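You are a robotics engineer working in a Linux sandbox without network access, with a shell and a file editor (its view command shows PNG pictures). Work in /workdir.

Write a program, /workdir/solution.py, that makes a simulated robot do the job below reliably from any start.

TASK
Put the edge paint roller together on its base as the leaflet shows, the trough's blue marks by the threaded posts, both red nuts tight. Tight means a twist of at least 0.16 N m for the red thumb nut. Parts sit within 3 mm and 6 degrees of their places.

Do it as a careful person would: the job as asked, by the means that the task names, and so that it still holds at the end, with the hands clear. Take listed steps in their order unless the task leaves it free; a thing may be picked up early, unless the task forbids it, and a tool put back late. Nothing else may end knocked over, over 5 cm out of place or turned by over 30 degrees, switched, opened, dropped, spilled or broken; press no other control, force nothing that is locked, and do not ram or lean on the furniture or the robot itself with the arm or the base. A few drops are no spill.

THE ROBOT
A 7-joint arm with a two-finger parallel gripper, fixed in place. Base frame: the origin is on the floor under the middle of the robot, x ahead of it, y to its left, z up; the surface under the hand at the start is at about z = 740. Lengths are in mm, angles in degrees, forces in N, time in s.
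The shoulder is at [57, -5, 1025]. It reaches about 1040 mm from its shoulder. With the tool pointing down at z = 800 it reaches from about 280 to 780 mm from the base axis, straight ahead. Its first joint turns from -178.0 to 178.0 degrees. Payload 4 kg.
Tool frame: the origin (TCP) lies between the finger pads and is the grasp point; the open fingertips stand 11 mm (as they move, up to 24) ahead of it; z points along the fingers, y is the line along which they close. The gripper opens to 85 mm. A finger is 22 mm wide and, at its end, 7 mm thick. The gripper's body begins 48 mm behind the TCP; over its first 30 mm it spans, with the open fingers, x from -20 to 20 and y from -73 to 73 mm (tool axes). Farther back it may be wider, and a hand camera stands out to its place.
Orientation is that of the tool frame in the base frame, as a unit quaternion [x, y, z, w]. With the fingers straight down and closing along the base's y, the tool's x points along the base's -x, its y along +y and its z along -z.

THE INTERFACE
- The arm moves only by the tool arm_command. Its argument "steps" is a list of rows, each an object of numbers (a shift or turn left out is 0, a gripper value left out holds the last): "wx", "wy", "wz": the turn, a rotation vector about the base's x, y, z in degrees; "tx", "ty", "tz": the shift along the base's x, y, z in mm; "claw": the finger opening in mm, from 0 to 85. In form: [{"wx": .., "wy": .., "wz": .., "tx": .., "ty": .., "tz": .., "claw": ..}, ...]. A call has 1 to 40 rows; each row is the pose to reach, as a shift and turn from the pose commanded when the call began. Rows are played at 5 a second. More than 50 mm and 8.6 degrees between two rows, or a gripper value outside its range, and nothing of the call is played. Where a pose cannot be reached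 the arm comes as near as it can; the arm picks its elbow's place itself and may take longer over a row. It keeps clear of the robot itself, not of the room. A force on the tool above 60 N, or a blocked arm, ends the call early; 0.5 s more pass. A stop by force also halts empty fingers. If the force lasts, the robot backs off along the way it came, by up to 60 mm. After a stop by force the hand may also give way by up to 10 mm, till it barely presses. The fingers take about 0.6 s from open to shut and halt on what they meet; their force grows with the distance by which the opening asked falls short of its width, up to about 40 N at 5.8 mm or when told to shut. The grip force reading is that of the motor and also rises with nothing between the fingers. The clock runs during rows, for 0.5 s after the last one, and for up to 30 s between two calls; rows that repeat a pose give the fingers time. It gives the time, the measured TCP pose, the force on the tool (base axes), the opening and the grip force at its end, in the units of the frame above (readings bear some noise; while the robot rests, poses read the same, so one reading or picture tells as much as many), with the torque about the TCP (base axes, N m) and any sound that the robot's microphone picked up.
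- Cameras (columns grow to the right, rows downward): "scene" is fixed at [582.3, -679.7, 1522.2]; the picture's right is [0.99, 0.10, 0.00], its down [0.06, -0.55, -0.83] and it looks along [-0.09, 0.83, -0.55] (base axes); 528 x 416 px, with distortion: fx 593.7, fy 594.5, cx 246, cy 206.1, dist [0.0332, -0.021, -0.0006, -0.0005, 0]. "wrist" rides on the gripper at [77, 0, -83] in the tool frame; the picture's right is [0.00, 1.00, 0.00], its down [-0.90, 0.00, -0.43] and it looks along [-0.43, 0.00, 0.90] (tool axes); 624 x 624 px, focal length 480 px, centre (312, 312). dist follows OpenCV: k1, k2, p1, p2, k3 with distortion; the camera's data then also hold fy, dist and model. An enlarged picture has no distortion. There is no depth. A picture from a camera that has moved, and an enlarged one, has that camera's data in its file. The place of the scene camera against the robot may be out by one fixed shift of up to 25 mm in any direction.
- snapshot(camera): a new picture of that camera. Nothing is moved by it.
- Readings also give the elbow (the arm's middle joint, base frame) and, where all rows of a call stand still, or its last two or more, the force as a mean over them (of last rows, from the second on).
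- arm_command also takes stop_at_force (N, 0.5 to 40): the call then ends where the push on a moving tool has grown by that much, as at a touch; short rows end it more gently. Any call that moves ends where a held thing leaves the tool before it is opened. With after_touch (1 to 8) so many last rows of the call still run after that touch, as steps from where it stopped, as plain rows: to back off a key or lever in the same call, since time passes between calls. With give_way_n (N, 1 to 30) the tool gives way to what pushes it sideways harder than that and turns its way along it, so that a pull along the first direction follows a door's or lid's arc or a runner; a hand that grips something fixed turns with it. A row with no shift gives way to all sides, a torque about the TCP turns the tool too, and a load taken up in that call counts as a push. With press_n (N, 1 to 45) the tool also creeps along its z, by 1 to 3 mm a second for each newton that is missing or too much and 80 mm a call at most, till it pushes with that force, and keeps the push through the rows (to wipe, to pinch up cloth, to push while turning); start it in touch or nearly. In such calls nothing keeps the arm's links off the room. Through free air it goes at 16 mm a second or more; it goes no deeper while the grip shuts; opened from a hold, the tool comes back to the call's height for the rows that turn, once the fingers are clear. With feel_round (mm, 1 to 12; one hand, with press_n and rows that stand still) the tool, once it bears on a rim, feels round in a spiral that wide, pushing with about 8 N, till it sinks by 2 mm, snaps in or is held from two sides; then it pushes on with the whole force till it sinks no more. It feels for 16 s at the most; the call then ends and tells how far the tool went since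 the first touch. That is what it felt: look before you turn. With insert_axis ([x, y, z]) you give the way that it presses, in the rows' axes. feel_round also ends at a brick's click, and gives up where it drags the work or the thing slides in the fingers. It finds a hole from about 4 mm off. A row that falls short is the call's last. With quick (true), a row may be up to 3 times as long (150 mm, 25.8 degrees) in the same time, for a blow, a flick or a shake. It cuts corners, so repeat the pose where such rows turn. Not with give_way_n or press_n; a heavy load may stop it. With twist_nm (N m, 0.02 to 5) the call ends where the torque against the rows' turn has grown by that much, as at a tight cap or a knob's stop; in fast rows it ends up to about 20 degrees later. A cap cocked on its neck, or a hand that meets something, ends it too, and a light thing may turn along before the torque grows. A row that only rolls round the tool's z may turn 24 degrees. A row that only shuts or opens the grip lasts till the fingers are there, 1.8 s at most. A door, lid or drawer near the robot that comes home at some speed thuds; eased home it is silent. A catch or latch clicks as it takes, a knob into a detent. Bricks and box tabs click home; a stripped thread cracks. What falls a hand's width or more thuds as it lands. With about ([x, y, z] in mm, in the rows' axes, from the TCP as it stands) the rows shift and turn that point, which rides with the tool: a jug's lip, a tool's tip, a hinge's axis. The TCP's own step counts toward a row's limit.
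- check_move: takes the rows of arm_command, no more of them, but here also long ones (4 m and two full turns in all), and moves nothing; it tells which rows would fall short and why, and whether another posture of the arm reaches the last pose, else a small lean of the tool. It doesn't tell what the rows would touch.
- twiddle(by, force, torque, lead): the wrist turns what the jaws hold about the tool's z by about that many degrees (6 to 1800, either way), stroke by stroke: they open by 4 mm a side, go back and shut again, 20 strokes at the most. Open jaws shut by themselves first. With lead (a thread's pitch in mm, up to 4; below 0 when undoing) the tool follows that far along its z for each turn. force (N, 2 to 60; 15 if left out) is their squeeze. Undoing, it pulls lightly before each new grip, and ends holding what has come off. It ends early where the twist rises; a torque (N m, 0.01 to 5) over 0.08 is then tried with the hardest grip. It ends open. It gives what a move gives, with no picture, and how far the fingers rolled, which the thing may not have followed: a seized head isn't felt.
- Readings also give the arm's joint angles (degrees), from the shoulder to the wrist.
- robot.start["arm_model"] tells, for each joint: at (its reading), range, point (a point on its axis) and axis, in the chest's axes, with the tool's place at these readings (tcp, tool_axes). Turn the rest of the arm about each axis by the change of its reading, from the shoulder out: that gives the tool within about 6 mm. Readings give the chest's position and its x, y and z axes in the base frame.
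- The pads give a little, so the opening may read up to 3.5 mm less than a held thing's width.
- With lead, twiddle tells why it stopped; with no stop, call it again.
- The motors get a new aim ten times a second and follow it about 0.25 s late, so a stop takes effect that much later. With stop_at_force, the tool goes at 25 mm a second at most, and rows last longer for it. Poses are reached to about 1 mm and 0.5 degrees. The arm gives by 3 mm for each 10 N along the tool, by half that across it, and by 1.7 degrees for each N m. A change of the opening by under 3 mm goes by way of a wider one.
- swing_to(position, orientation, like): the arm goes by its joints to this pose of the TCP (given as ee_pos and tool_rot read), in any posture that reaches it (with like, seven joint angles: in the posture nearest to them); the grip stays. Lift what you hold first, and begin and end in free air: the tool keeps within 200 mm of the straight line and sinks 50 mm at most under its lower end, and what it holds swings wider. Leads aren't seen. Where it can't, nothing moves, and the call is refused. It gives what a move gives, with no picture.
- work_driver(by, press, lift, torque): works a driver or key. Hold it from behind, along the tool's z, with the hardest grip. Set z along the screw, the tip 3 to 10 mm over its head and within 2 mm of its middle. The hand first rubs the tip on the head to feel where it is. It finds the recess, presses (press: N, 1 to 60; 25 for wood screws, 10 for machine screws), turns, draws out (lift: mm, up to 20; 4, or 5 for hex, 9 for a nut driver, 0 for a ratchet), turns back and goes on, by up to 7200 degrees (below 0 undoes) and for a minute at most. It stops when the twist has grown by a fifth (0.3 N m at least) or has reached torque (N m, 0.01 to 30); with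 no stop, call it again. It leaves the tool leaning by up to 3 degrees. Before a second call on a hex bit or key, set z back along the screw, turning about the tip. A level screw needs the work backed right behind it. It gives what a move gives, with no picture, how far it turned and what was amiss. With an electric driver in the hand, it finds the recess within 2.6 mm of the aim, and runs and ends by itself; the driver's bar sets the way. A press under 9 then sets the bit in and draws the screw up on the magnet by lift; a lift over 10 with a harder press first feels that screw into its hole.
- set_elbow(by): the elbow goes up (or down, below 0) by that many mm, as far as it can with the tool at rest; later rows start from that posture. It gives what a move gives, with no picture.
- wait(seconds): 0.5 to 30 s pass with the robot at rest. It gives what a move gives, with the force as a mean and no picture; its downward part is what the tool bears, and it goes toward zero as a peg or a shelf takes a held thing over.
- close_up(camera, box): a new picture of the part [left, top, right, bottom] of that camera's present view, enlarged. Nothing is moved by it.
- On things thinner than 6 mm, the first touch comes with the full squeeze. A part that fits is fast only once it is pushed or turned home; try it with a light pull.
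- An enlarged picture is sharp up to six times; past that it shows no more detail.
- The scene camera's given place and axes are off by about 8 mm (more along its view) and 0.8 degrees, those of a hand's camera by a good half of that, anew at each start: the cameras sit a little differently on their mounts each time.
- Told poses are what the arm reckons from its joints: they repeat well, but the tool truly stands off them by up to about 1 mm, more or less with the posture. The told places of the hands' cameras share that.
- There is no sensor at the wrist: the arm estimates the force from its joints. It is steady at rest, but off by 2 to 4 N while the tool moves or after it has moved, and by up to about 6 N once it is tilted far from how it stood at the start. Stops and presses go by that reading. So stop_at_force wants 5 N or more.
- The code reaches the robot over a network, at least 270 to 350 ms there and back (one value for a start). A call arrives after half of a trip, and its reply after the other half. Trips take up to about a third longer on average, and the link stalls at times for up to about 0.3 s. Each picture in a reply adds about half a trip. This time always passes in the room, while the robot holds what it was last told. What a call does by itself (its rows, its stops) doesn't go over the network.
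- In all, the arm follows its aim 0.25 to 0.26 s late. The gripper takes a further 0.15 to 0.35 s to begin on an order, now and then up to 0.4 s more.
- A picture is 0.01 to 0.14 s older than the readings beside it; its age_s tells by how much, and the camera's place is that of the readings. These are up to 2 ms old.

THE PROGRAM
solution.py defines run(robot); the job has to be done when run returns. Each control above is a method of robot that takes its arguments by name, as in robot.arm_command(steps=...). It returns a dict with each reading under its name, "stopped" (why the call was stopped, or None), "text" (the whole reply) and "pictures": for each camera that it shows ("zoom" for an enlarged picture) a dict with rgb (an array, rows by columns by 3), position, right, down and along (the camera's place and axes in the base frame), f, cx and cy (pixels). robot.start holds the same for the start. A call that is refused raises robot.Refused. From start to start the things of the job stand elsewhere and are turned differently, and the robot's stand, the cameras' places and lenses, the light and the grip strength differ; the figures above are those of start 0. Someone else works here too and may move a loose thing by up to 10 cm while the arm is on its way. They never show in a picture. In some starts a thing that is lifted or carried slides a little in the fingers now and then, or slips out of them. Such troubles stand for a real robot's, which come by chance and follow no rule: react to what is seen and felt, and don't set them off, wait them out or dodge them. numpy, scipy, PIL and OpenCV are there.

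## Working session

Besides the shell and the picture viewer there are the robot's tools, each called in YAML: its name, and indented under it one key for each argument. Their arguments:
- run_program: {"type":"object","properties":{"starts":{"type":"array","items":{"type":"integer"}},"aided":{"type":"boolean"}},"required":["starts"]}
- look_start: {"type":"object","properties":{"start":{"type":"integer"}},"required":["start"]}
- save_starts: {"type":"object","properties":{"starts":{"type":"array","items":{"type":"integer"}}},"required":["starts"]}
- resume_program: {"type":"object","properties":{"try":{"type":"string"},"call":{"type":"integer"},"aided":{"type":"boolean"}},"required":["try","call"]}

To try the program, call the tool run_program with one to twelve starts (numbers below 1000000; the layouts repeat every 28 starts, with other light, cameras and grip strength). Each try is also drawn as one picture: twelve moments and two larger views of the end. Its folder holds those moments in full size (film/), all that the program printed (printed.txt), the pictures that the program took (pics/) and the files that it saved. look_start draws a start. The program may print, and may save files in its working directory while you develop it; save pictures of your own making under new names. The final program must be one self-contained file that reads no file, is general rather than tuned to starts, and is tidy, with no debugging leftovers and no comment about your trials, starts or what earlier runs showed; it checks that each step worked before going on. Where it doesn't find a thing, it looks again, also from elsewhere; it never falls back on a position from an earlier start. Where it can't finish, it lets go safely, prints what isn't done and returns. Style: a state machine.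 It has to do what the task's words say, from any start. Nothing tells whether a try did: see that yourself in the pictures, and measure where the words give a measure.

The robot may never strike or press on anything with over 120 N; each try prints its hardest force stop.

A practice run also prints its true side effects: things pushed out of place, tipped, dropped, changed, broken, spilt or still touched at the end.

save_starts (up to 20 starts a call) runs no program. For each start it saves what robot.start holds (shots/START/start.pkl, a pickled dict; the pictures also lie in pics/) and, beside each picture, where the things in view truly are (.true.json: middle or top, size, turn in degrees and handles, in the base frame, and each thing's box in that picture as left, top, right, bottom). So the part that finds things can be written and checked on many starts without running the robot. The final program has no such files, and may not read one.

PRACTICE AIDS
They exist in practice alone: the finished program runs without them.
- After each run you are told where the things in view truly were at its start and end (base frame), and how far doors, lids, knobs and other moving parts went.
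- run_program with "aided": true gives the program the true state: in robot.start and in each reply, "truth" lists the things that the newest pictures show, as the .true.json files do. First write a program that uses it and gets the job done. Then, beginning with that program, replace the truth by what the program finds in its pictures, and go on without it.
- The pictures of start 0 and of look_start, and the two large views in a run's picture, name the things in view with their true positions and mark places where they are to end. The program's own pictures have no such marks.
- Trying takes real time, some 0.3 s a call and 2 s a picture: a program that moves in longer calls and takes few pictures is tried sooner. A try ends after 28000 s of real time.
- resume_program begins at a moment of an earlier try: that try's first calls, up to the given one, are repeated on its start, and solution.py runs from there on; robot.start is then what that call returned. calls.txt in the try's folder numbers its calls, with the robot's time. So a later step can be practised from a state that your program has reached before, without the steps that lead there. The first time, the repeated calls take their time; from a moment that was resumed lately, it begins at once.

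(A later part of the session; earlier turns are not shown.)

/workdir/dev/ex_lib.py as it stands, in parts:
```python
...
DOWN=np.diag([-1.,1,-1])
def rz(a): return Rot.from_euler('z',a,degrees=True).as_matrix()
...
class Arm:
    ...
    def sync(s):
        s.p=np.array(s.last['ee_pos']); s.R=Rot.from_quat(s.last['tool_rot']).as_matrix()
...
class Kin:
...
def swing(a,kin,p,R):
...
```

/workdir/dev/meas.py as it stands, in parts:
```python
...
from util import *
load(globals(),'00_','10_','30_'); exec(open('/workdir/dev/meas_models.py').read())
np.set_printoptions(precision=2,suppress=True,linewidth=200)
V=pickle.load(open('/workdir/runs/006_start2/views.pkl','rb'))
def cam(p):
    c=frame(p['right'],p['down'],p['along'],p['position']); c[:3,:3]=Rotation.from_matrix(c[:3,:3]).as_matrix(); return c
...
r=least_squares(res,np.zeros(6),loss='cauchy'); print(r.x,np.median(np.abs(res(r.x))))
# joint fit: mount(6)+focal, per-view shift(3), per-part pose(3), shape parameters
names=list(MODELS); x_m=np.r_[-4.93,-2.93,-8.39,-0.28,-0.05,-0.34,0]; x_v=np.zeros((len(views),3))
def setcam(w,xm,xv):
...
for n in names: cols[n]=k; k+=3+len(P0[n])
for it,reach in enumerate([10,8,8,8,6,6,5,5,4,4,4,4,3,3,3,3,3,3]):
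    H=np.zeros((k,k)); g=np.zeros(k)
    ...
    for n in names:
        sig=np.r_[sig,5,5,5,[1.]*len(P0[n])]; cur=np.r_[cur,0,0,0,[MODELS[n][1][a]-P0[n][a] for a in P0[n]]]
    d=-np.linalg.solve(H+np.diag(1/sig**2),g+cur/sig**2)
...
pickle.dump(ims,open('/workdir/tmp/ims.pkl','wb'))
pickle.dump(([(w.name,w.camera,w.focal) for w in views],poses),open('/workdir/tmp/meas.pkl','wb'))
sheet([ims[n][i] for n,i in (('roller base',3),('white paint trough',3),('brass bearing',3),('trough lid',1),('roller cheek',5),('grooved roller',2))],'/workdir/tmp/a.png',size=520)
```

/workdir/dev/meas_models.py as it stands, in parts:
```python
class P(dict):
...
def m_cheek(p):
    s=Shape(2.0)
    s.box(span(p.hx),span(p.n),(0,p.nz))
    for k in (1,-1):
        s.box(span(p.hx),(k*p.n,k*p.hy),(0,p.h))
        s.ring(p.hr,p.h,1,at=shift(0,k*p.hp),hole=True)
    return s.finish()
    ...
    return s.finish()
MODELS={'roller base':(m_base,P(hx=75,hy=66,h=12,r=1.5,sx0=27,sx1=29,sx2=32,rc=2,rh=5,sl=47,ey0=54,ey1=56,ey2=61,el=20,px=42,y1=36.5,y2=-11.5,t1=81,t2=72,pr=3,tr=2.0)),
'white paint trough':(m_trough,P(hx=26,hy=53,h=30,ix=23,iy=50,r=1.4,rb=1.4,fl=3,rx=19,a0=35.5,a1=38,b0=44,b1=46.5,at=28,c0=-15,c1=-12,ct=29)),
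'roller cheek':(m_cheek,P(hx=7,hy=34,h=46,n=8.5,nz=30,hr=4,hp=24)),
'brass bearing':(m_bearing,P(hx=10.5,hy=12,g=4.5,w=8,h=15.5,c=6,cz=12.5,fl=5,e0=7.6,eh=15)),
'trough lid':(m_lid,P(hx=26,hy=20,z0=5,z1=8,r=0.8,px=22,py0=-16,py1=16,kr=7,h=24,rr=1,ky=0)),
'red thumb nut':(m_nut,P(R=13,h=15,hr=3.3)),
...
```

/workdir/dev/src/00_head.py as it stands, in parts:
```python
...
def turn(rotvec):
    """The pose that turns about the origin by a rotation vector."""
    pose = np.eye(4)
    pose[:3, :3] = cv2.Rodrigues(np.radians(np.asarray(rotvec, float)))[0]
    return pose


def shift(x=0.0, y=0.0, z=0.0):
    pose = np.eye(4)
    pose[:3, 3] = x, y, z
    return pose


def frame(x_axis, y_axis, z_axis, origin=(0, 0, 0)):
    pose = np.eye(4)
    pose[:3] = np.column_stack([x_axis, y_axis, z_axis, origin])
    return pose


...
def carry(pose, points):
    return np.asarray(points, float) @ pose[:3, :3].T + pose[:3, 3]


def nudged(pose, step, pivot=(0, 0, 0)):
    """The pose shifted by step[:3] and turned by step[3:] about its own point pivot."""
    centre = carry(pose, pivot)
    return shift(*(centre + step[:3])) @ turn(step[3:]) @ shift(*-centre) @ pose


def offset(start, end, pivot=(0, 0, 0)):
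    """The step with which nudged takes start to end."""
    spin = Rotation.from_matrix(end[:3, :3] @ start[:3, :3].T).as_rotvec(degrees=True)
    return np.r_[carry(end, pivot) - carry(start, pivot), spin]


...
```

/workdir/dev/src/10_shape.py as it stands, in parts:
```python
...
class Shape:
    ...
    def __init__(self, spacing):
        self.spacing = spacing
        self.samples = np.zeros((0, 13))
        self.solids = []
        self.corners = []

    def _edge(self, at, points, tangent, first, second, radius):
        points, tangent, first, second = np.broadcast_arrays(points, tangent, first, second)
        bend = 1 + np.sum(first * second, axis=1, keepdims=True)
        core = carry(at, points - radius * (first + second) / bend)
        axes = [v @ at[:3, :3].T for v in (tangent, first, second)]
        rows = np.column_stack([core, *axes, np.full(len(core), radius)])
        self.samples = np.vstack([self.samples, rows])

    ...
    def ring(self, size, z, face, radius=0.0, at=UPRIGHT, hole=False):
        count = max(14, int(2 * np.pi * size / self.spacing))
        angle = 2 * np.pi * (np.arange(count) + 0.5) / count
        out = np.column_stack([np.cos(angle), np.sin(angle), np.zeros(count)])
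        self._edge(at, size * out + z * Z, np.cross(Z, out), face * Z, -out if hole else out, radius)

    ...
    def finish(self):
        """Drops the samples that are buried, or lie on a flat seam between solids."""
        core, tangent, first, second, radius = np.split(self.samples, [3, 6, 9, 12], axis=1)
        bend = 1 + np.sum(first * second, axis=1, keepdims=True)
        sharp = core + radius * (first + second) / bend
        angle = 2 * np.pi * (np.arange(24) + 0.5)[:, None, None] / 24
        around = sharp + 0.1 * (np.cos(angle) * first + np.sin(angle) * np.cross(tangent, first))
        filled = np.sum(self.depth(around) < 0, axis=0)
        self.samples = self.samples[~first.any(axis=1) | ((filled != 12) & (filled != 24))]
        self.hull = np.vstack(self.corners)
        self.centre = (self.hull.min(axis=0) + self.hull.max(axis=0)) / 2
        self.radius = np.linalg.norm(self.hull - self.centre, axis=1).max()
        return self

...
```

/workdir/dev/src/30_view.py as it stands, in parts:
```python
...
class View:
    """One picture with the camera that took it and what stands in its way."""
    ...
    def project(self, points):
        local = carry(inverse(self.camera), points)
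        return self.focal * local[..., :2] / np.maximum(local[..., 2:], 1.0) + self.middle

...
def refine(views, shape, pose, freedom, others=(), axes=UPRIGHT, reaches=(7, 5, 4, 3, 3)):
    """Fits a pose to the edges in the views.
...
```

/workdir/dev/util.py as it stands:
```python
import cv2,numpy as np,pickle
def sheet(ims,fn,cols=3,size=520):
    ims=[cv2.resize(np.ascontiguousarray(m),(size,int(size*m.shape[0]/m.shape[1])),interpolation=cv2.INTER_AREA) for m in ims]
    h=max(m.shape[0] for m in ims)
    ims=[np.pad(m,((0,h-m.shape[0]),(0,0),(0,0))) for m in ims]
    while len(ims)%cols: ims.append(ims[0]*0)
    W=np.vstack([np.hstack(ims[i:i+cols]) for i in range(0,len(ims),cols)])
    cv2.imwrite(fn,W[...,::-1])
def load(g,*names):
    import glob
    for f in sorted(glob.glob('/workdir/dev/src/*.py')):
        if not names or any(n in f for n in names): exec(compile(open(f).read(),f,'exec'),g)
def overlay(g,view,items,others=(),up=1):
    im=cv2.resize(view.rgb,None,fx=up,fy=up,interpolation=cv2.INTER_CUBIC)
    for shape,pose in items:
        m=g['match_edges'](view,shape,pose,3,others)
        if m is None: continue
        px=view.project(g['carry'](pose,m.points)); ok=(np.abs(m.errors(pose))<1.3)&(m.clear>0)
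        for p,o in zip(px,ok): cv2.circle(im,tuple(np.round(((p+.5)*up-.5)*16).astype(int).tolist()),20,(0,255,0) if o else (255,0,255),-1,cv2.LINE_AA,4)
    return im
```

```bash
cd /workdir; python3 - <<'EOF'
import sys; sys.path.insert(0,'dev')
from util import *
from scipy.spatial.transform import Rotation as Rot
np.set_printoptions(precision=3,suppress=True,linewidth=200)
v=pickle.load(open('runs/006_start2/views.pkl','rb'))
M=np.array([np.r_[x['R'].T@(x['pic']['position']-x['p']),Rot.from_matrix(x['R'].T@np.array([x['pic'][k] for k in('right','down','along')]).T@np.array([[0,1,0],[-1,0,0],[0,0,1]])).as_rotvec(degrees=True)] for x in v])
print(M.mean(0),M.std(0))
print([(x['pic']['f'],x['pic']['cx'],x['pic']['cy']) for x in v[:14:2]])
EOF
python3 - <<'EOF'
import re
s=open('/workdir/dev/src/10_shape.py').read()
s=s.replace("""        self.samples = self.samples[~first.any(axis=1) | ((filled != 12) & (filled != 24))]
""","""        keep = ~first.any(axis=1) | ((filled != 12) & (filled != 24))
        keep[self.bores] = True
        self.samples = self.samples[keep]
""").replace("""        self.corners = []
""","""        self.corners = []
        self.bores = []
""").replace("""        self._edge(at, size * out + z * Z""","""        if hole:
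            self.bores += range(len(self.samples), len(self.samples) + count)
        self._edge(at, size * out + z * Z""")
open('/workdir/dev/src/10_shape.py','w').write(s)
s=open('/workdir/dev/meas.py').read()
s=s.replace("def cam(p):","V+=[v for v in pickle.load(open('/workdir/runs/007_start2/views.pkl','rb')) if v['name']=='roller base']\ndef cam(p):")
s=s.replace("-4.93,-2.93,-8.39,-0.28,-0.05,-0.34","-5.14,-2.81,-9.8,-0.26,0,-0.36").replace("[10,8,8,8,","[12,12,12,12,10,8,8,8,")
a=s.index("obs=[]"); b=s.index("# joint fit"); s=s[:a]+s[b:]
s=s.replace("(('roller base',3),('white paint trough',3),('brass bearing',3),('trough lid',1),('roller cheek',5),('grooved roller',2))","[('roller base',i) for i in (6,8,11,14,18,19)]")
open('/workdir/dev/meas.py','w').write(s)
s=open('/workdir/dev/meas_models.py').read()
s=s.replace("h=12,r=1.5,sx0=27,sx1=29,sx2=32,rc=2,rh=5,sl=47,ey0=54,ey1=56,ey2=61,el=20,px=42,y1=36.5,y2=-11.5,t1=81,t2=72,pr=3,tr=2.0","h=12,r=1.5,sx0=26.5,sx1=28.5,sx2=32,rc=3,rh=5,sl=47,ey0=53.5,ey1=55.5,ey2=59,el=20,px=42,y1=37,y2=-11,t1=81,t2=72,pr=3,tr=2.0").replace("z0=5,z1=8,r=0.8,","z0=6,z1=9,r=0.8,").replace("a0=35.5,a1=38,b0=44,b1=46.5,at=28","a0=34.5,a1=37.5,b0=43.5,b1=46.5,at=30")
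open('/workdir/dev/meas_models.py','w').write(s)
EOF
python3 dev/meas.py | tail -13 | head -10
```

```text
[ 76.922  -0.043 -82.785   0.048 -25.464   0.072] [0.37  0.329 0.266 0.056 0.055 0.045]
[(717.5, 308.3, 405.5), (719.2, 311.2, 405.0), (719.2, 313.5, 409.5), (1017.6, 309.9, 445.7), (1021.1, 313.1, 446.2), (1017.6, 316.2, 452.1), (1452.3, 318.1, 501.3)]
21 [-4.93 -2.87 -9.08 -0.26 -0.05 -0.29 -0.  ] [0.2  0.17 0.13] 0.8097582608352736
roller base [507.75 336.6  740.  ] 119.94 hx=75.04 hy=66.04 h=14.17 r=3.55 sx0=27.31 sx1=28.75 sx2=32.12 rc=0.41 rh=3.55 sl=47.06 ey0=54.46 ey1=56.07 ey2=60.57 el=20.19 px=42.02 y1=36.85 y2=-11.07 t1=80.59 t2=71.48 pr=3.01 tr=1.97
white paint trough [319.76 268.31 740.  ] -109.94 hx=26.01 hy=53.00 h=29.34 ix=22.95 iy=49.92 r=1.05 rb=1.41 fl=3.50 rx=19.01 a0=34.45 a1=37.50 b0=43.44 b1=46.55 at=29.40 c0=-15.03 c1=-11.98 ct=29.40
roller cheek [289.41 444.37 740.  ] -131.04 hx=6.90 hy=33.80 h=45.61 n=8.49 nz=29.69 hr=3.79 hp=23.95
brass bearing [455.59 186.51 740.  ] -99.82 hx=10.47 hy=11.94 g=4.44 w=7.92 h=15.21 c=5.97 cz=13.67 fl=4.63 e0=7.57 eh=15.15
trough lid [399.72 205.46 740.  ] 40.26 hx=25.91 hy=19.94 z0=6.14 z1=8.21 r=0.20 px=22.01 py0=-16.45 py1=16.46 kr=6.89 h=22.57 rr=-0.12 ky=-0.00
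red thumb nut [519.62   9.86 740.  ] -12.02 R=13.01 h=14.62 hr=3.30
black bearing keeper [577.22  61.97 754.  ] -43.22 hx=7.93 hy=33.86 h=7.64 hr=3.80 hp=23.96
blue wiper [608.39 142.21 746.  ] 46.78 hx=22.41 hy=2.48 h=41.83 r=1.04
grooved roller [666.3  204.03 746.  ] -43.22 R=21.92 w=14.96 sr=3.97 c0=26.39 c1=30.43 cr=6.94 L=56.63
```

View /workdir/tmp/a.png

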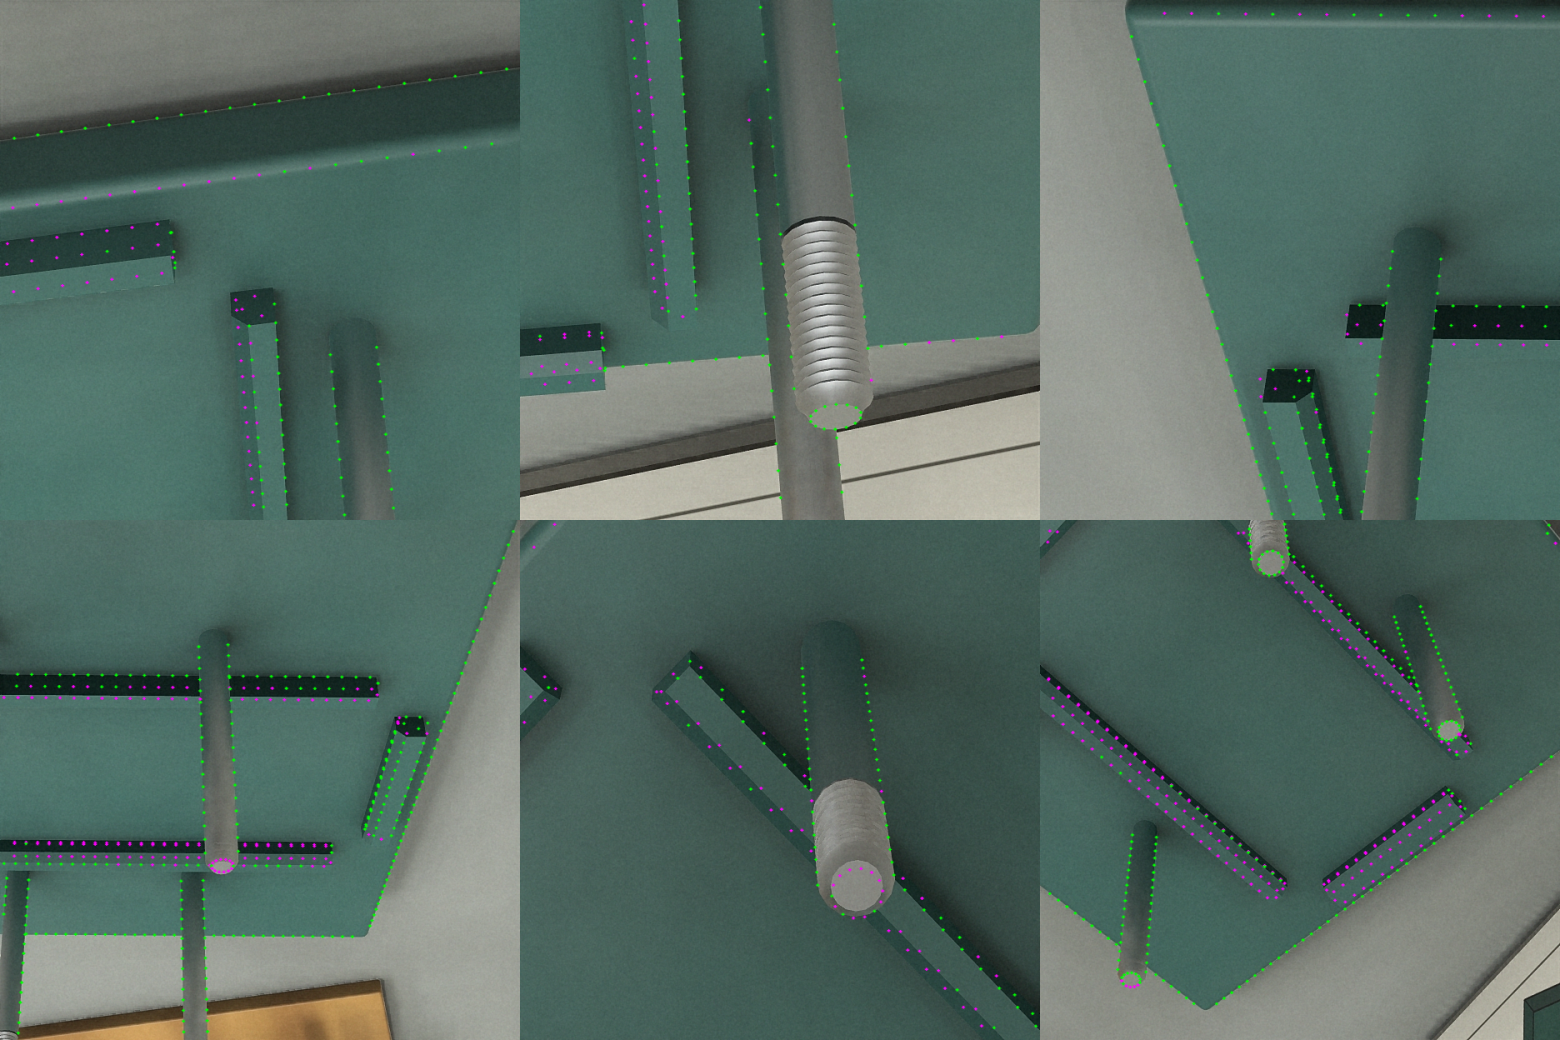

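```bash
cd /workdir; sed -i 's/h=12,r=1.5,sx0=26.5,sx1=28.5,sx2=32,rc=3,rh=5,sl=47,ey0=53.5,ey1=55.5,ey2=59/h=10,r=1.5,sx0=26.7,sx1=28.7,sx2=32,rc=3,rh=6,sl=47,ey0=53.7,ey1=55.7,ey2=60/' dev/meas_models.py; sed -i 's/\[12,12,12,12,10,8,8,8,/[10,10,8,8,8,/' dev/meas.py; python3 dev/meas.py | tail -13 | head -2
cat dev/ex_lib.py > solution.py; cat >> solution.py <<'EOF'
def run(robot):
    a=Arm(robot); kin=Kin(robot.start); out=[]
    cmd=np.array([290,445,850.])
    swing(a,kin,cmd+[0,0,100],rz(-60)@DOWN); swing(a,kin,cmd,rz(-60)@DOWN)
    for d in [[0,0,0]]+[[.2,0,0]]*6+[[0,-.3,0]]*3+[[0,0,-3]]*5+[[-3,2,0],[3,-2,0]]:
        a.last=robot.arm_command(steps=[dict(zip(('tx','ty','tz'),map(float,d)))]); a.sync(); cmd=cmd+d
        r=robot.close_up(camera='wrist',box=[162,170,462,470])
        out.append(dict(cmd=cmd,p=a.p,R=a.R,pic=r['pictures']['zoom'],p2=robot.wait(seconds=.5)['ee_pos'],q=a.last['joint angles']))
    pickle.dump(out,open('views.pkl','wb'))
EOF
```

```text
18 [-5.02 -2.7  -9.33 -0.22 -0.03 -0.3  -0.  ] [0.22 0.17 0.13] 0.8040012023394502
roller base [507.79 336.65 740.  ] 119.97 hx=75.09 hy=66.10 h=13.81 r=3.25 sx0=27.60 sx1=28.74 sx2=32.17 rc=0.47 rh=2.83 sl=47.27 ey0=54.57 ey1=56.38 ey2=60.93 el=20.18 px=42.06 y1=36.89 y2=-11.09 t1=80.55 t2=71.49 pr=3.01 tr=1.98
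```

run_program:
  starts: [2]
  aided: true

```text
start 2: the program ran to its end; ended at 55 s after 53 calls; force stops 0; side effects: none; picture: runs/009_start2/film.png
truly, at the start (base frame, mm): roller base middle [508.0, 337.0, 780.0], turned 120.0 degrees; white paint trough middle [320.0, 269.0, 755.0], turned -110.0 degrees; roller cheek middle [415.0, 459.0, 763.0], turned 13.0 degrees; brass bearing middle [253.0, 408.0, 748.0], turned 4.0 degrees; black bearing keeper middle [531.0, 106.0, 758.0], turned -43.0 degrees; roller cheek middle [290.0, 445.0, 763.0], turned -131.0 degrees; brass bearing middle [456.0, 187.0, 748.0], turned -100.0 degrees; black bearing keeper middle [577.0, 62.0, 758.0], turned -43.0 degrees; grooved roller middle [667.0, 204.0, 768.0], turned -43.0 degrees; blue wiper middle [609.0, 143.0, 767.0], turned 47.0 degrees; trough lid middle [400.0, 206.0, 752.0], turned 40.0 degrees; red thumb nut middle [469.0, 45.0, 747.0], turned -80.0 degrees; red thumb nut middle [520.0, 10.0, 747.0], turned -12.0 degrees; roller parts board middle [609.0, 143.0, 750.0], turned -43.0 degrees
truly, at the end (base frame, mm): roller base middle [508.0, 337.0, 780.0], turned 120.0 degrees; white paint trough middle [320.0, 269.0, 755.0], turned -110.0 degrees; roller cheek middle [415.0, 459.0, 763.0], turned 13.0 degrees; brass bearing middle [253.0, 408.0, 748.0], turned 4.0 degrees; black bearing keeper middle [531.0, 106.0, 758.0], turned -43.0 degrees; roller cheek middle [290.0, 445.0, 763.0], turned -131.0 degrees; brass bearing middle [456.0, 187.0, 748.0], turned -100.0 degrees; trough lid middle [400.0, 206.0, 752.0], turned 40.0 degrees; red thumb nut middle [469.0, 45.0, 747.0], turned -80.0 degrees; red thumb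 nut middle [520.0, 10.0, 747.0], turned -12.0 degrees; brass handle collar middle [186.0, 504.0, 753.0], turned -45.0 degrees; brass corner stud middle [219.0, 545.0, 753.0], turned -45.0 degrees; brass corner stud middle [251.0, 576.0, 753.0], turned -45.0 degrees; fittings board middle [177.0, 537.0, 745.0], turned -45.0 degrees; leaflet middle [689.0, 451.0, 873.0], turned -44.0 degrees; roller parts board middle [609.0, 143.0, 750.0], turned -43.0 degrees
swing [290. 445. 950.] e 0.0 [62.49 30.52  0.   83.48 -0.   66.02 57.49] [61.6, 30.7, -1.4, 83.2, 0.7, 66.2, 57.1] [ 0.1  0.1 -0.1] 5.2
swing [290. 445. 850.] e 0.0 [62.49 37.65  0.   91.49 -0.   50.86 57.49] [61.1, 37.9, -2.1, 91.2, 1.6, 51.2, 56.3] [ 0.1 -0.1 -0.3] 6.9
```

```bash
cd /workdir; python3 - <<'EOF'
import sys; sys.path.insert(0,'/workdir/dev')
from util import *
load(globals(),'00_','10_','30_'); exec(open('/workdir/dev/meas_models.py').read())
np.set_printoptions(precision=2,suppress=True,linewidth=200)
V=pickle.load(open('/workdir/runs/009_start2/views.pkl','rb'))
sh=m_cheek(P(hx=6.95,hy=33.9,h=46,n=8.5,nz=30,hr=3.8,hp=24))
def cam(p):
    c=frame(p['right'],p['down'],p['along'],p['position']); c[:3,:3]=Rotation.from_matrix(c[:3,:3]).as_matrix(); return c
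C0=cam(V[0]['pic'])@nudged(np.eye(4),np.array([-4.93,-2.87,-9.08,-0.26,-0.05,-0.29]))
T0=shift(289.41,444.37,739.7)@turn(-131.04*Z); ref=None
for v in V:
    w=View(v['pic'],shift(*(v['cmd']-V[0]['cmd']))@C0)
    T,s=refine([w],sh,T0,[3,3,3,.001,.001,1])
    e=-offset(T0,T); ref=e if ref is None else ref
    print(v['cmd'],'ee',v['p']-v['cmd'],'ee2',v['p2']-v['cmd'],'cam',v['pic']['position']-V[0]['pic']['position']-(v['cmd']-V[0]['cmd']),offset(cam(V[0]['pic']),cam(v['pic']))[3:],'seen',(e-ref)[[0,1,2,5]],round(s,2))
EOF
```

```text
[290. 445. 850.] ee [0.1 0.2 0.2] ee2 [0.1 0.1 0.1] cam [0. 0. 0.] [0. 0. 0.] seen [0. 0. 0. 0.] 0.97
[290.2 445.  850. ] ee [-0.1  0.1  0.1] ee2 [-0.1  0.1  0.1] cam [-0.2  0.  -0.1] [-0.01  0.01 -0.  ] seen [-0.23 -0.07 -0.13  0.02] 0.96
[290.4 445.  850. ] ee [-0.3  0.1  0.1] ee2 [-0.3  0.1  0.1] cam [-0.4  0.  -0.1] [-0.01  0.   -0.  ] seen [-0.4  -0.05 -0.1   0.01] 0.96
[290.6 445.  850. ] ee [-0.5  0.2  0.1] ee2 [-0.5  0.1  0.1] cam [-0.6  0.  -0.1] [-0.01  0.01 -0.  ] seen [-0.61 -0.07 -0.12  0.01] 0.95
[290.8 445.  850. ] ee [ 0.4 -0.3  0.1] ee2 [ 0.3 -0.3  0.1] cam [ 0.2 -0.5 -0.1] [ 0.01  0.   -0.  ] seen [ 0.18 -0.5  -0.16  0.  ] 0.95
[291. 445. 850.] ee [ 0.2 -0.3  0.1] ee2 [ 0.1 -0.3  0.1] cam [-0.1 -0.5 -0.1] [0.   0.   0.01] seen [-0.09 -0.47 -0.14  0.01] 0.95
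[291.2 445.  850. ] ee [ 0.  -0.3  0.1] ee2 [-0.1 -0.3  0.1] cam [-0.3 -0.5 -0.1] [ 0. -0.  0.] seen [-0.26 -0.49 -0.16  0.01] 0.96
[291.2 444.7 850. ] ee [-0.1  0.   0.1] ee2 [-0.1  0.   0.1] cam [-0.3 -0.2 -0.1] [ 0.01 -0.    0.  ] seen [-0.27 -0.18 -0.14  0.  ] 0.95
[291.2 444.4 850. ] ee [0.  0.3 0.1] ee2 [-0.1  0.3  0.1] cam [-0.3  0.1 -0.1] [0.01 0.   0.01] seen [-0.29  0.14 -0.13  0.01] 0.96
[291.2 444.1 850. ] ee [-0.1  0.6  0.1] ee2 [0.  0.6 0.1] cam [-0.3  0.4 -0.1] [0.   0.   0.01] seen [-0.3   0.44 -0.15  0.02] 0.94
[291.2 444.1 847. ] ee [-0.4 -0.2  0.1] ee2 [-0.4 -0.2  0.2] cam [-0.4 -0.1 -0.2] [-0.01  0.01  0.  ] seen [-0.58 -0.3  -0.48  0.02] 0.95
[291.2 444.1 844. ] ee [-0.4  0.1  0.1] ee2 [-0.4  0.1  0.2] cam [-0.6 -0.3 -0.2] [ 0.01 -0.01 -0.  ] seen [-0.56 -0.26 -0.45  0.01] 0.96
[291.2 444.1 841. ] ee [-0.4 -0.2 -0.3] ee2 [-0.4 -0.1 -0.1] cam [-0.6 -0.2 -0.3] [ 0.01 -0.01  0.  ] seen [-0.58 -0.32 -0.51  0.03] 0.97
[291.2 444.1 838. ] ee [-0.7 -0.2 -0.3] ee2 [-0.6  0.   0. ] cam [-0.6  0.1 -0.4] [-0.01  0.    0.01] seen [-0.55 -0.3  -0.46  0.01] 0.97
[291.2 444.1 835. ] ee [-0.2  0.2 -0.6] ee2 [-0.2  0.2 -0.2] cam [-0.3  0.  -0.5] [-0.03 -0.   -0.  ] seen [-0.42 -0.05 -0.84  0.01] 0.95
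[288.2 446.1 835. ] ee [ 0.3  0.3 -0.3] ee2 [ 0.4  0.2 -0.2] cam [ 0.3  0.2 -0.6] [ 0.01 -0.01  0.  ] seen [ 0.14  0.08 -0.72  0.04] 0.94
[291.2 444.1 835. ] ee [0.  0.2 0. ] ee2 [-0.2  0.3 -0.1] cam [-0.2  0.3 -0.2] [ 0.04 -0.01 -0.  ] seen [-0.34  0.09 -0.49  0.02] 0.96
```

```bash
cd /workdir; cat > dev/rect.py <<'EOF'
import sys; sys.path.insert(0,'/workdir/dev')
from util import *
load(globals(),'00_','10_','30_')
V=pickle.load(open('/workdir/runs/006_start2/views.pkl','rb'))+[v for v in pickle.load(open('/workdir/runs/007_start2/views.pkl','rb')) if v['name']=='roller base']
cams,poses=pickle.load(open('/workdir/tmp/meas.pkl','rb'))
def getv(name,i):
    k=[j for j,v in enumerate(V) if v['name']==name][i]; return View(V[k]['pic'],cams[k][1])
def rect(w,T,o,a,b,ar,br,size=440,g=2,gam=.6):
    s=size/(ar[1]-ar[0]); A,B=np.meshgrid(ar[0]+(np.arange(size)+.5)/s,br[1]-(np.arange(int((br[1]-br[0])*s))+.5)/s)
    px=w.project(carry(T,np.array(o)+A[...,None]*a+B[...,None]*b)).astype(np.float32)
    im=cv2.remap(w.rgb,px,None,cv2.INTER_CUBIC); im=(255*(im/255)**gam).astype(np.uint8)
    for u in range(ar[0],ar[1],g):
        cv2.putText(im,str(u),(int((u-ar[0])*s)-6,10),0,.35,(255,0,0))
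        for v in range(br[0],br[1],g):
            cv2.circle(im,(int((u-ar[0])*s),int((br[1]-v)*s)),1,(255,0,0),-1)
    for v in range(br[0],br[1],g): cv2.putText(im,str(v),(2,int((br[1]-v)*s)+3),0,.35,(255,0,0))
    return im
if __name__=='__main__':
    n='roller base'; T=poses[n]
    L=[rect(getv(n,6),T,(0,47,0),X,Z,(22,38),(4,20)),rect(getv(n,11),T,(20,0,0),Y,Z,(50,66),(4,20)),
    rect(getv('brass bearing',1),poses['brass bearing'],(10.5,0,0),Y,Z,(-14,14),(-2,26)),
    rect(getv('white paint trough',1),poses['white paint trough'],(19,0,0),Y,Z,(30,54),(14,38)),
    rect(getv('white paint trough',1),poses['white paint trough'],(-26,0,0),Y,Z,(22,58),(-2,34),g=4),
    rect(getv('trough lid',2),poses['trough lid'],(0,20,0),X,Z,(14,30),(-2,14))]
    sheet(L,'/workdir/tmp/a.png',size=440)
EOF
python3 dev/rect.py
```

```text
(no output)
```

View /workdir/tmp/a.png

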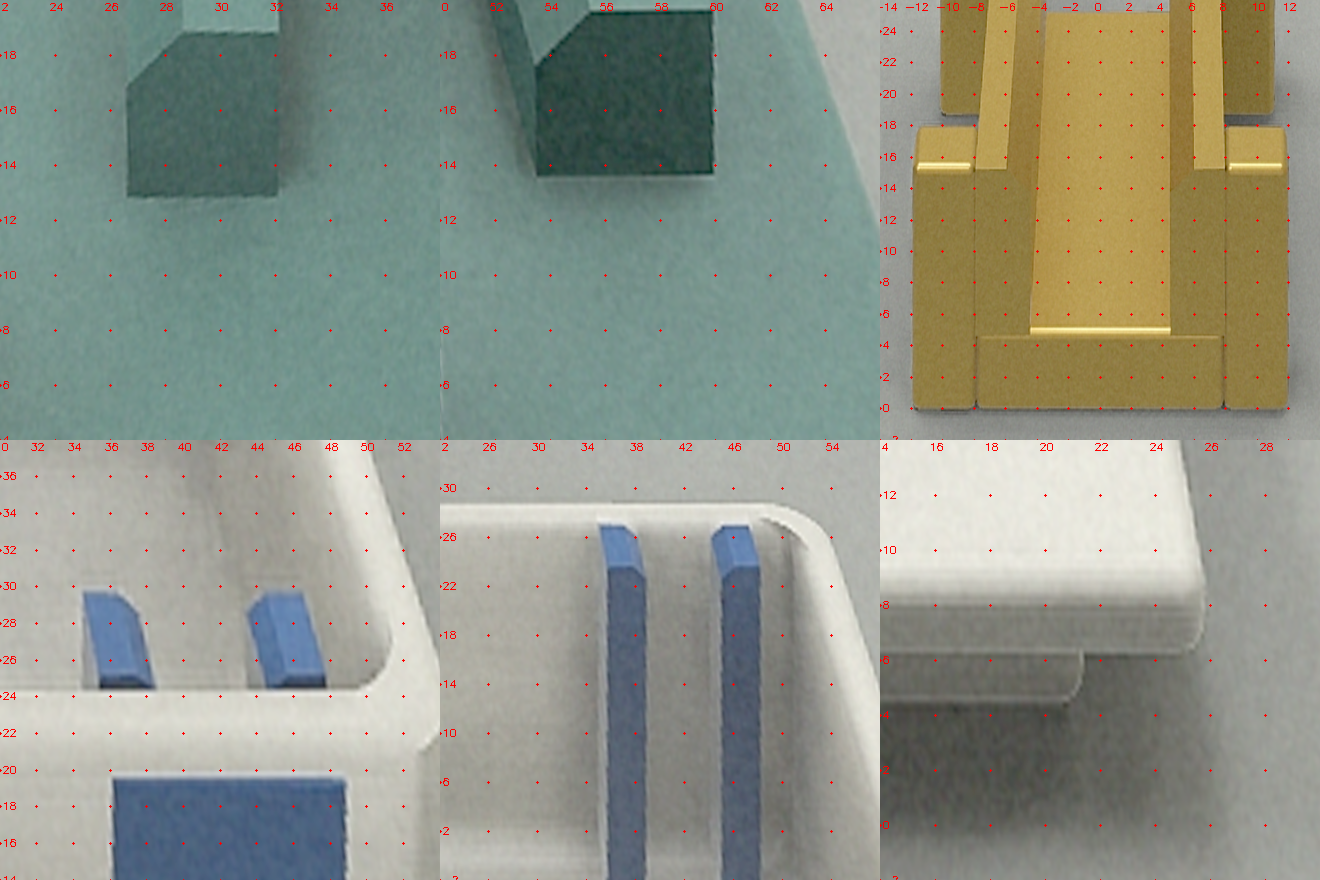

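```bash
cd /workdir; sed -i 's/h=10,r=1.5,sx0=26.7,sx1=28.7,sx2=32,rc=3,rh=6,sl=47,ey0=53.7,ey1=55.7,ey2=60/h=13.7,r=1.5,sx0=26.5,sx1=28.5,sx2=32,rc=4,rh=6,sl=47.5,ey0=53.5,ey1=55.5,ey2=60/; s/t1=81,t2=72/t1=80.7,t2=71.7/; s/z0=6,z1=9,r=0.8/z0=5.7,z1=8.7,r=0.9/' dev/meas_models.py; sed -i 's/\[1.\]\*len(P0\[n\])/[.12]*len(P0[n])/' dev/meas.py; python3 dev/meas.py | tail -13 | head -10
cat > dev/fing.py <<'EOF'
exec(open('/workdir/dev/rect.py').read().split("if __name__")[0])
F=[v for v in pickle.load(open('/workdir/runs/007_start2/views.pkl','rb')) if v['name']=='fingers']
NOM=shift(76.92,-.04,-82.79)@turn([0.048,-25.464,0.072])@frame(Y,-X,Z)
M=NOM@nudged(np.eye(4),np.array([-5.05,-2.8,-9.4,-0.25,-0.02,-0.32])); print(M)
L=[]
for i in (0,2,4):
    v=F[i]; w=View(v['pic'],M); h=v['w']/2
    L.append(rect(w,np.eye(4),(0,h,0),X,Z,(-28,28),(-28,28),g=4,gam=.4))
for i in (0,2,4):
    v=F[i]; w=View(v['pic'],M); h=v['w']/2
    L.append(rect(w,np.eye(4),(11,h,0),Y,Z,(-16,56),(-44,28),g=4,gam=.4))
sheet(L,'/workdir/tmp/a.png',size=440)
EOF
python3 dev/fing.py
```

```text
18 [-5.03 -2.89 -9.82 -0.32 -0.03 -0.29 -0.  ] [0.13 0.13 0.12] 0.8852899970065559
roller base [507.6  336.68 740.  ] 119.96 hx=74.90 hy=65.87 h=13.80 r=1.74 sx0=26.58 sx1=28.60 sx2=32.07 rc=3.99 rh=6.04 sl=47.10 ey0=53.58 ey1=55.60 ey2=60.07 el=20.05 px=42.03 y1=36.98 y2=-11.08 t1=80.84 t2=71.78 pr=3.01 tr=1.98
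white paint trough [319.79 268.28 740.  ] -109.93 hx=26.05 hy=53.09 h=29.88 ix=23.01 iy=50.05 r=1.39 rb=1.54 fl=3.06 rx=19.04 a0=34.51 a1=37.55 b0=43.51 b1=46.59 at=29.89 c0=-15.05 c1=-12.01 ct=29.03
roller cheek [289.43 444.36 740.  ] -131.05 hx=6.92 hy=33.91 h=45.82 n=8.50 nz=29.91 hr=3.82 hp=24.03
brass bearing [455.61 186.51 740.  ] -99.81 hx=10.50 hy=11.99 g=4.47 w=7.94 h=15.32 c=5.99 cz=12.30 fl=4.75 e0=7.60 eh=15.22
trough lid [399.73 205.44 740.  ] 40.27 hx=26.01 hy=20.02 z0=5.97 z1=8.82 r=0.85 px=21.92 py0=-16.18 py1=16.18 kr=6.93 h=23.79 rr=1.15 ky=-0.01
red thumb nut [519.64   9.84 740.  ] -11.97 R=13.05 h=14.85 hr=3.31
black bearing keeper [577.24  61.96 754.  ] -43.2 hx=7.94 hy=33.97 h=7.75 hr=3.84 hp=24.04
blue wiper [608.41 142.2  746.  ] 46.78 hx=22.49 hy=2.48 h=41.98 r=1.04
grooved roller [666.33 204.03 746.  ] -43.22 R=22.00 w=15.01 sr=3.98 c0=26.49 c1=30.53 cr=6.97 L=56.92
[[ 3.48767524e-03 -9.00964437e-01 -4.33878922e-01  8.34965237e+01]
 [ 9.99988595e-01  4.55796510e-03 -1.42650165e-03 -5.07690298e+00]
 [ 3.26283224e-03 -4.33868998e-01  9.00970059e-01 -9.00757014e+01]
 [ 0.00000000e+00  0.00000000e+00  0.00000000e+00  1.00000000e+00]]
```

View /workdir/tmp/a.png

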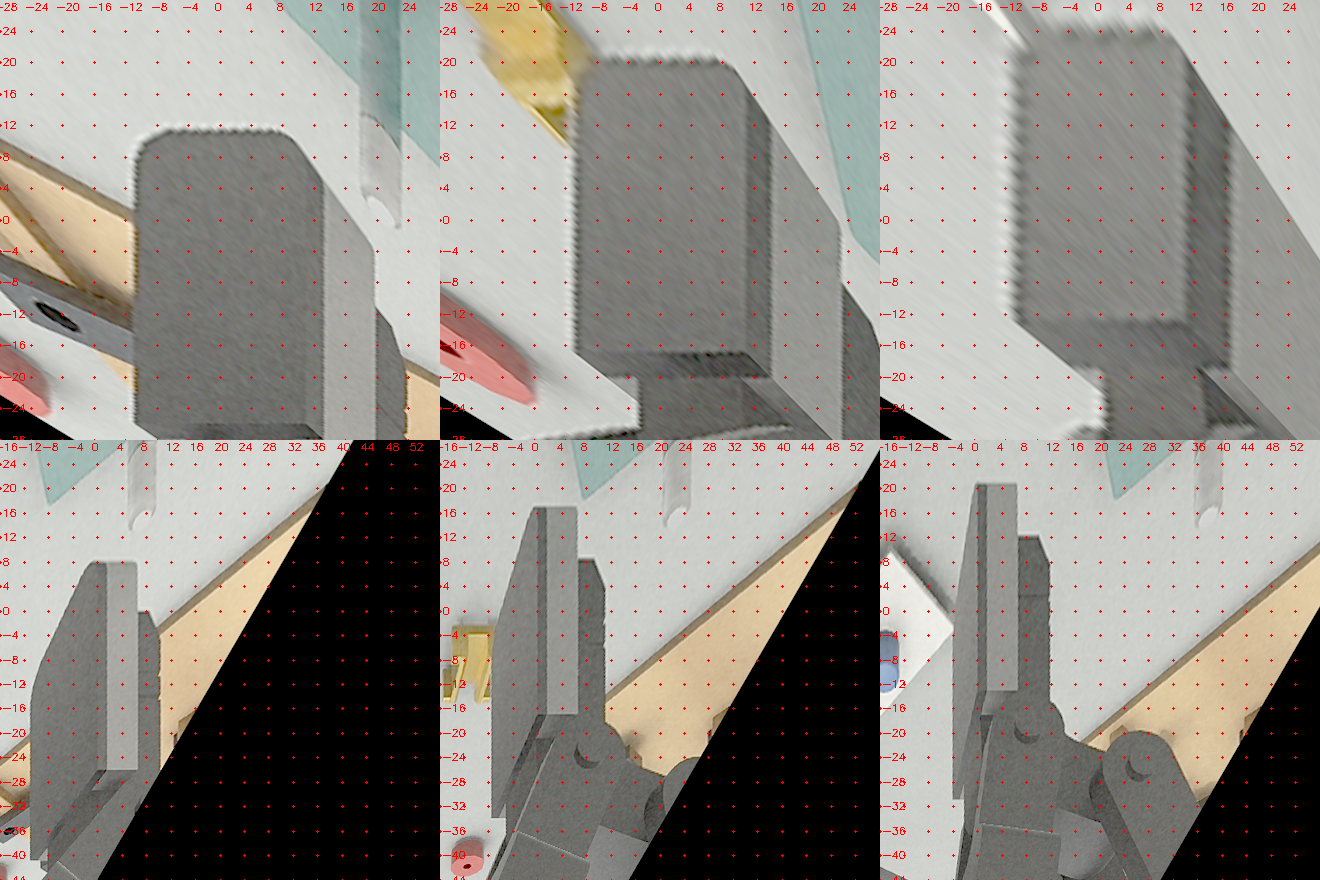

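```bash
cd /workdir
python3 - <<'EOF'
import json,numpy as np
seen={}
for i in range(28):
    t=json.load(open(f'/workdir/shots/{i}/pics/000_scene.true.json'))['things']
    for x in t: seen.setdefault(x['name'],x)
    n=[x for x in t if x['name']=='leaflet']
    kit=t[:13]; b=np.array(kit[0]['centre'][:2])
    u=np.array([.7071,.7071]); v=np.array([-.7071,.7071])
    P=np.array([x['centre'][:2] for x in kit])
    d=np.linalg.norm(P[:,None]-P,axis=2)+np.eye(13)*999; k=np.unravel_index(d.argmin(),d.shape)
    print(i,'base uv',(b@u).round(),(b@v).round(),'u',(P@u).min().round(),np.sort(P@u)[-2:].round(),'v',(P@v).min().round(),(P@v).max().round(),'far',np.linalg.norm(P-b,axis=1).max().round(),'r',np.linalg.norm(P,axis=1).min().round(),np.sort(np.linalg.norm(P,axis=1))[-3:].round(),'near',d.min().round(),kit[k[0]]['name'][-6:],kit[k[1]]['name'][-6:],[(x['centre'],x['size'],x['yaw']) for x in n])
print({k:v['size'] for k,v in list(seen.items())[9:]})
EOF
```

```text
0 base uv 597.0 -136.0 u 450.0 [745. 797.] v -345.0 107.0 far 251.0 r 499.0 [760. 797. 808.] near 59.0 mb nut mb nut []
1 base uv 483.0 -288.0 u 342.0 [632. 664.] v -496.0 -8.0 far 305.0 r 363.0 [689. 695. 766.] near 57.0  cheek mb nut []
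2 base uv 597.0 -121.0 u 363.0 [616. 618.] v -364.0 110.0 far 327.0 r 418.0 [619. 626. 697.] near 52.0 earing  cheek []
3 base uv 564.0 -51.0 u 394.0 [707. 711.] v -371.0 142.0 far 334.0 r 399.0 [688. 719. 759.] near 63.0 keeper keeper []
4 base uv 625.0 -219.0 u 459.0 [752. 759.] v -451.0 -16.0 far 268.0 r 486.0 [766. 800. 831.] near 61.0 mb nut mb nut []
5 base uv 572.0 -258.0 u 380.0 [688. 731.] v -481.0 1.0 far 276.0 r 456.0 [758. 761. 833.] near 58.0 earing  cheek []
6 base uv 655.0 -282.0 u 426.0 [711. 713.] v -515.0 -18.0 far 304.0 r 483.0 [735. 773. 841.] near 64.0 keeper keeper []
7 base uv 581.0 -177.0 u 346.0 [631. 638.] v -400.0 92.0 far 286.0 r 408.0 [644. 647. 720.] near 43.0 earing earing []
8 base uv 597.0 -178.0 u 436.0 [716. 740.] v -391.0 100.0 far 303.0 r 486.0 [723. 756. 783.] near 64.0 keeper keeper []
9 base uv 533.0 -216.0 u 359.0 [660. 663.] v -479.0 16.0 far 299.0 r 384.0 [665. 688. 758.] near 42.0  cheek  cheek []
10 base uv 581.0 -93.0 u 445.0 [735. 735.] v -365.0 155.0 far 274.0 r 449.0 [737. 748. 786.] near 64.0 keeper keeper []
11 base uv 610.0 -239.0 u 447.0 [747. 768.] v -452.0 33.0 far 289.0 r 472.0 [770. 775. 815.] near 64.0 keeper keeper []
12 base uv 706.0 -122.0 u 497.0 [745. 757.] v -342.0 132.0 far 287.0 r 516.0 [726. 769. 800.] near 64.0 keeper keeper []
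13 base uv 643.0 -135.0 u 414.0 [745. 800.] v -432.0 86.0 far 375.0 r 459.0 [733. 800. 803.] near 64.0 keeper keeper []
14 base uv 606.0 -231.0 u 455.0 [728. 747.] v -461.0 103.0 far 362.0 r 501.0 [761. 762. 835.] near 60.0 mb nut mb nut []
15 base uv 602.0 -232.0 u 459.0 [731. 773.] v -452.0 -9.0 far 251.0 r 460.0 [773. 814. 847.] near 54.0 earing gh lid []
16 base uv 564.0 -263.0 u 363.0 [675. 684.] v -507.0 -23.0 far 299.0 r 407.0 [754. 764. 824.] near 64.0 keeper keeper []
17 base uv 555.0 -117.0 u 380.0 [660. 676.] v -355.0 100.0 far 258.0 r 413.0 [667. 674. 734.] near 64.0 keeper keeper []
18 base uv 582.0 -177.0 u 418.0 [733. 746.] v -397.0 100.0 far 300.0 r 450.0 [743. 767. 818.] near 64.0 keeper keeper []
19 base uv 562.0 -114.0 u 383.0 [634. 701.] v -320.0 150.0 far 291.0 r 418.0 [627. 708. 712.] near 62.0  cheek earing []
20 base uv 612.0 -280.0 u 432.0 [746. 750.] v -524.0 -52.0 far 303.0 r 474.0 [783. 792. 853.] near 64.0 keeper keeper []
21 base uv 629.0 -257.0 u 477.0 [748. 808.] v -467.0 -23.0 far 247.0 r 505.0 [785. 848. 848.] near 63.0  cheek earing []
22 base uv 574.0 -185.0 u 426.0 [736. 742.] v -407.0 75.0 far 278.0 r 472.0 [737. 760. 768.] near 64.0 keeper keeper []
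23 base uv 543.0 -298.0 u 379.0 [692. 716.] v -547.0 -66.0 far 276.0 r 435.0 [767. 779. 840.] near 64.0 keeper keeper []
24 base uv 551.0 -252.0 u 404.0 [692. 731.] v -500.0 3.0 far 258.0 r 425.0 [749. 762. 820.] near 65.0 keeper keeper []
25 base uv 604.0 -205.0 u 390.0 [668. 684.] v -484.0 66.0 far 321.0 r 421.0 [700. 740. 810.] near 50.0 mb nut mb nut []
26 base uv 551.0 -159.0 u 384.0 [694. 709.] v -384.0 95.0 far 281.0 r 406.0 [706. 722. 782.] near 64.0 keeper keeper []
27 base uv 621.0 -262.0 u 392.0 [685. 728.] v -564.0 -75.0 far 380.0 r 483.0 [749. 812. 843.] near 63.0 keeper keeper []Traceback (most recent call last):
  File "<stdin>", line 12, in <module>
KeyError: 'size'
```

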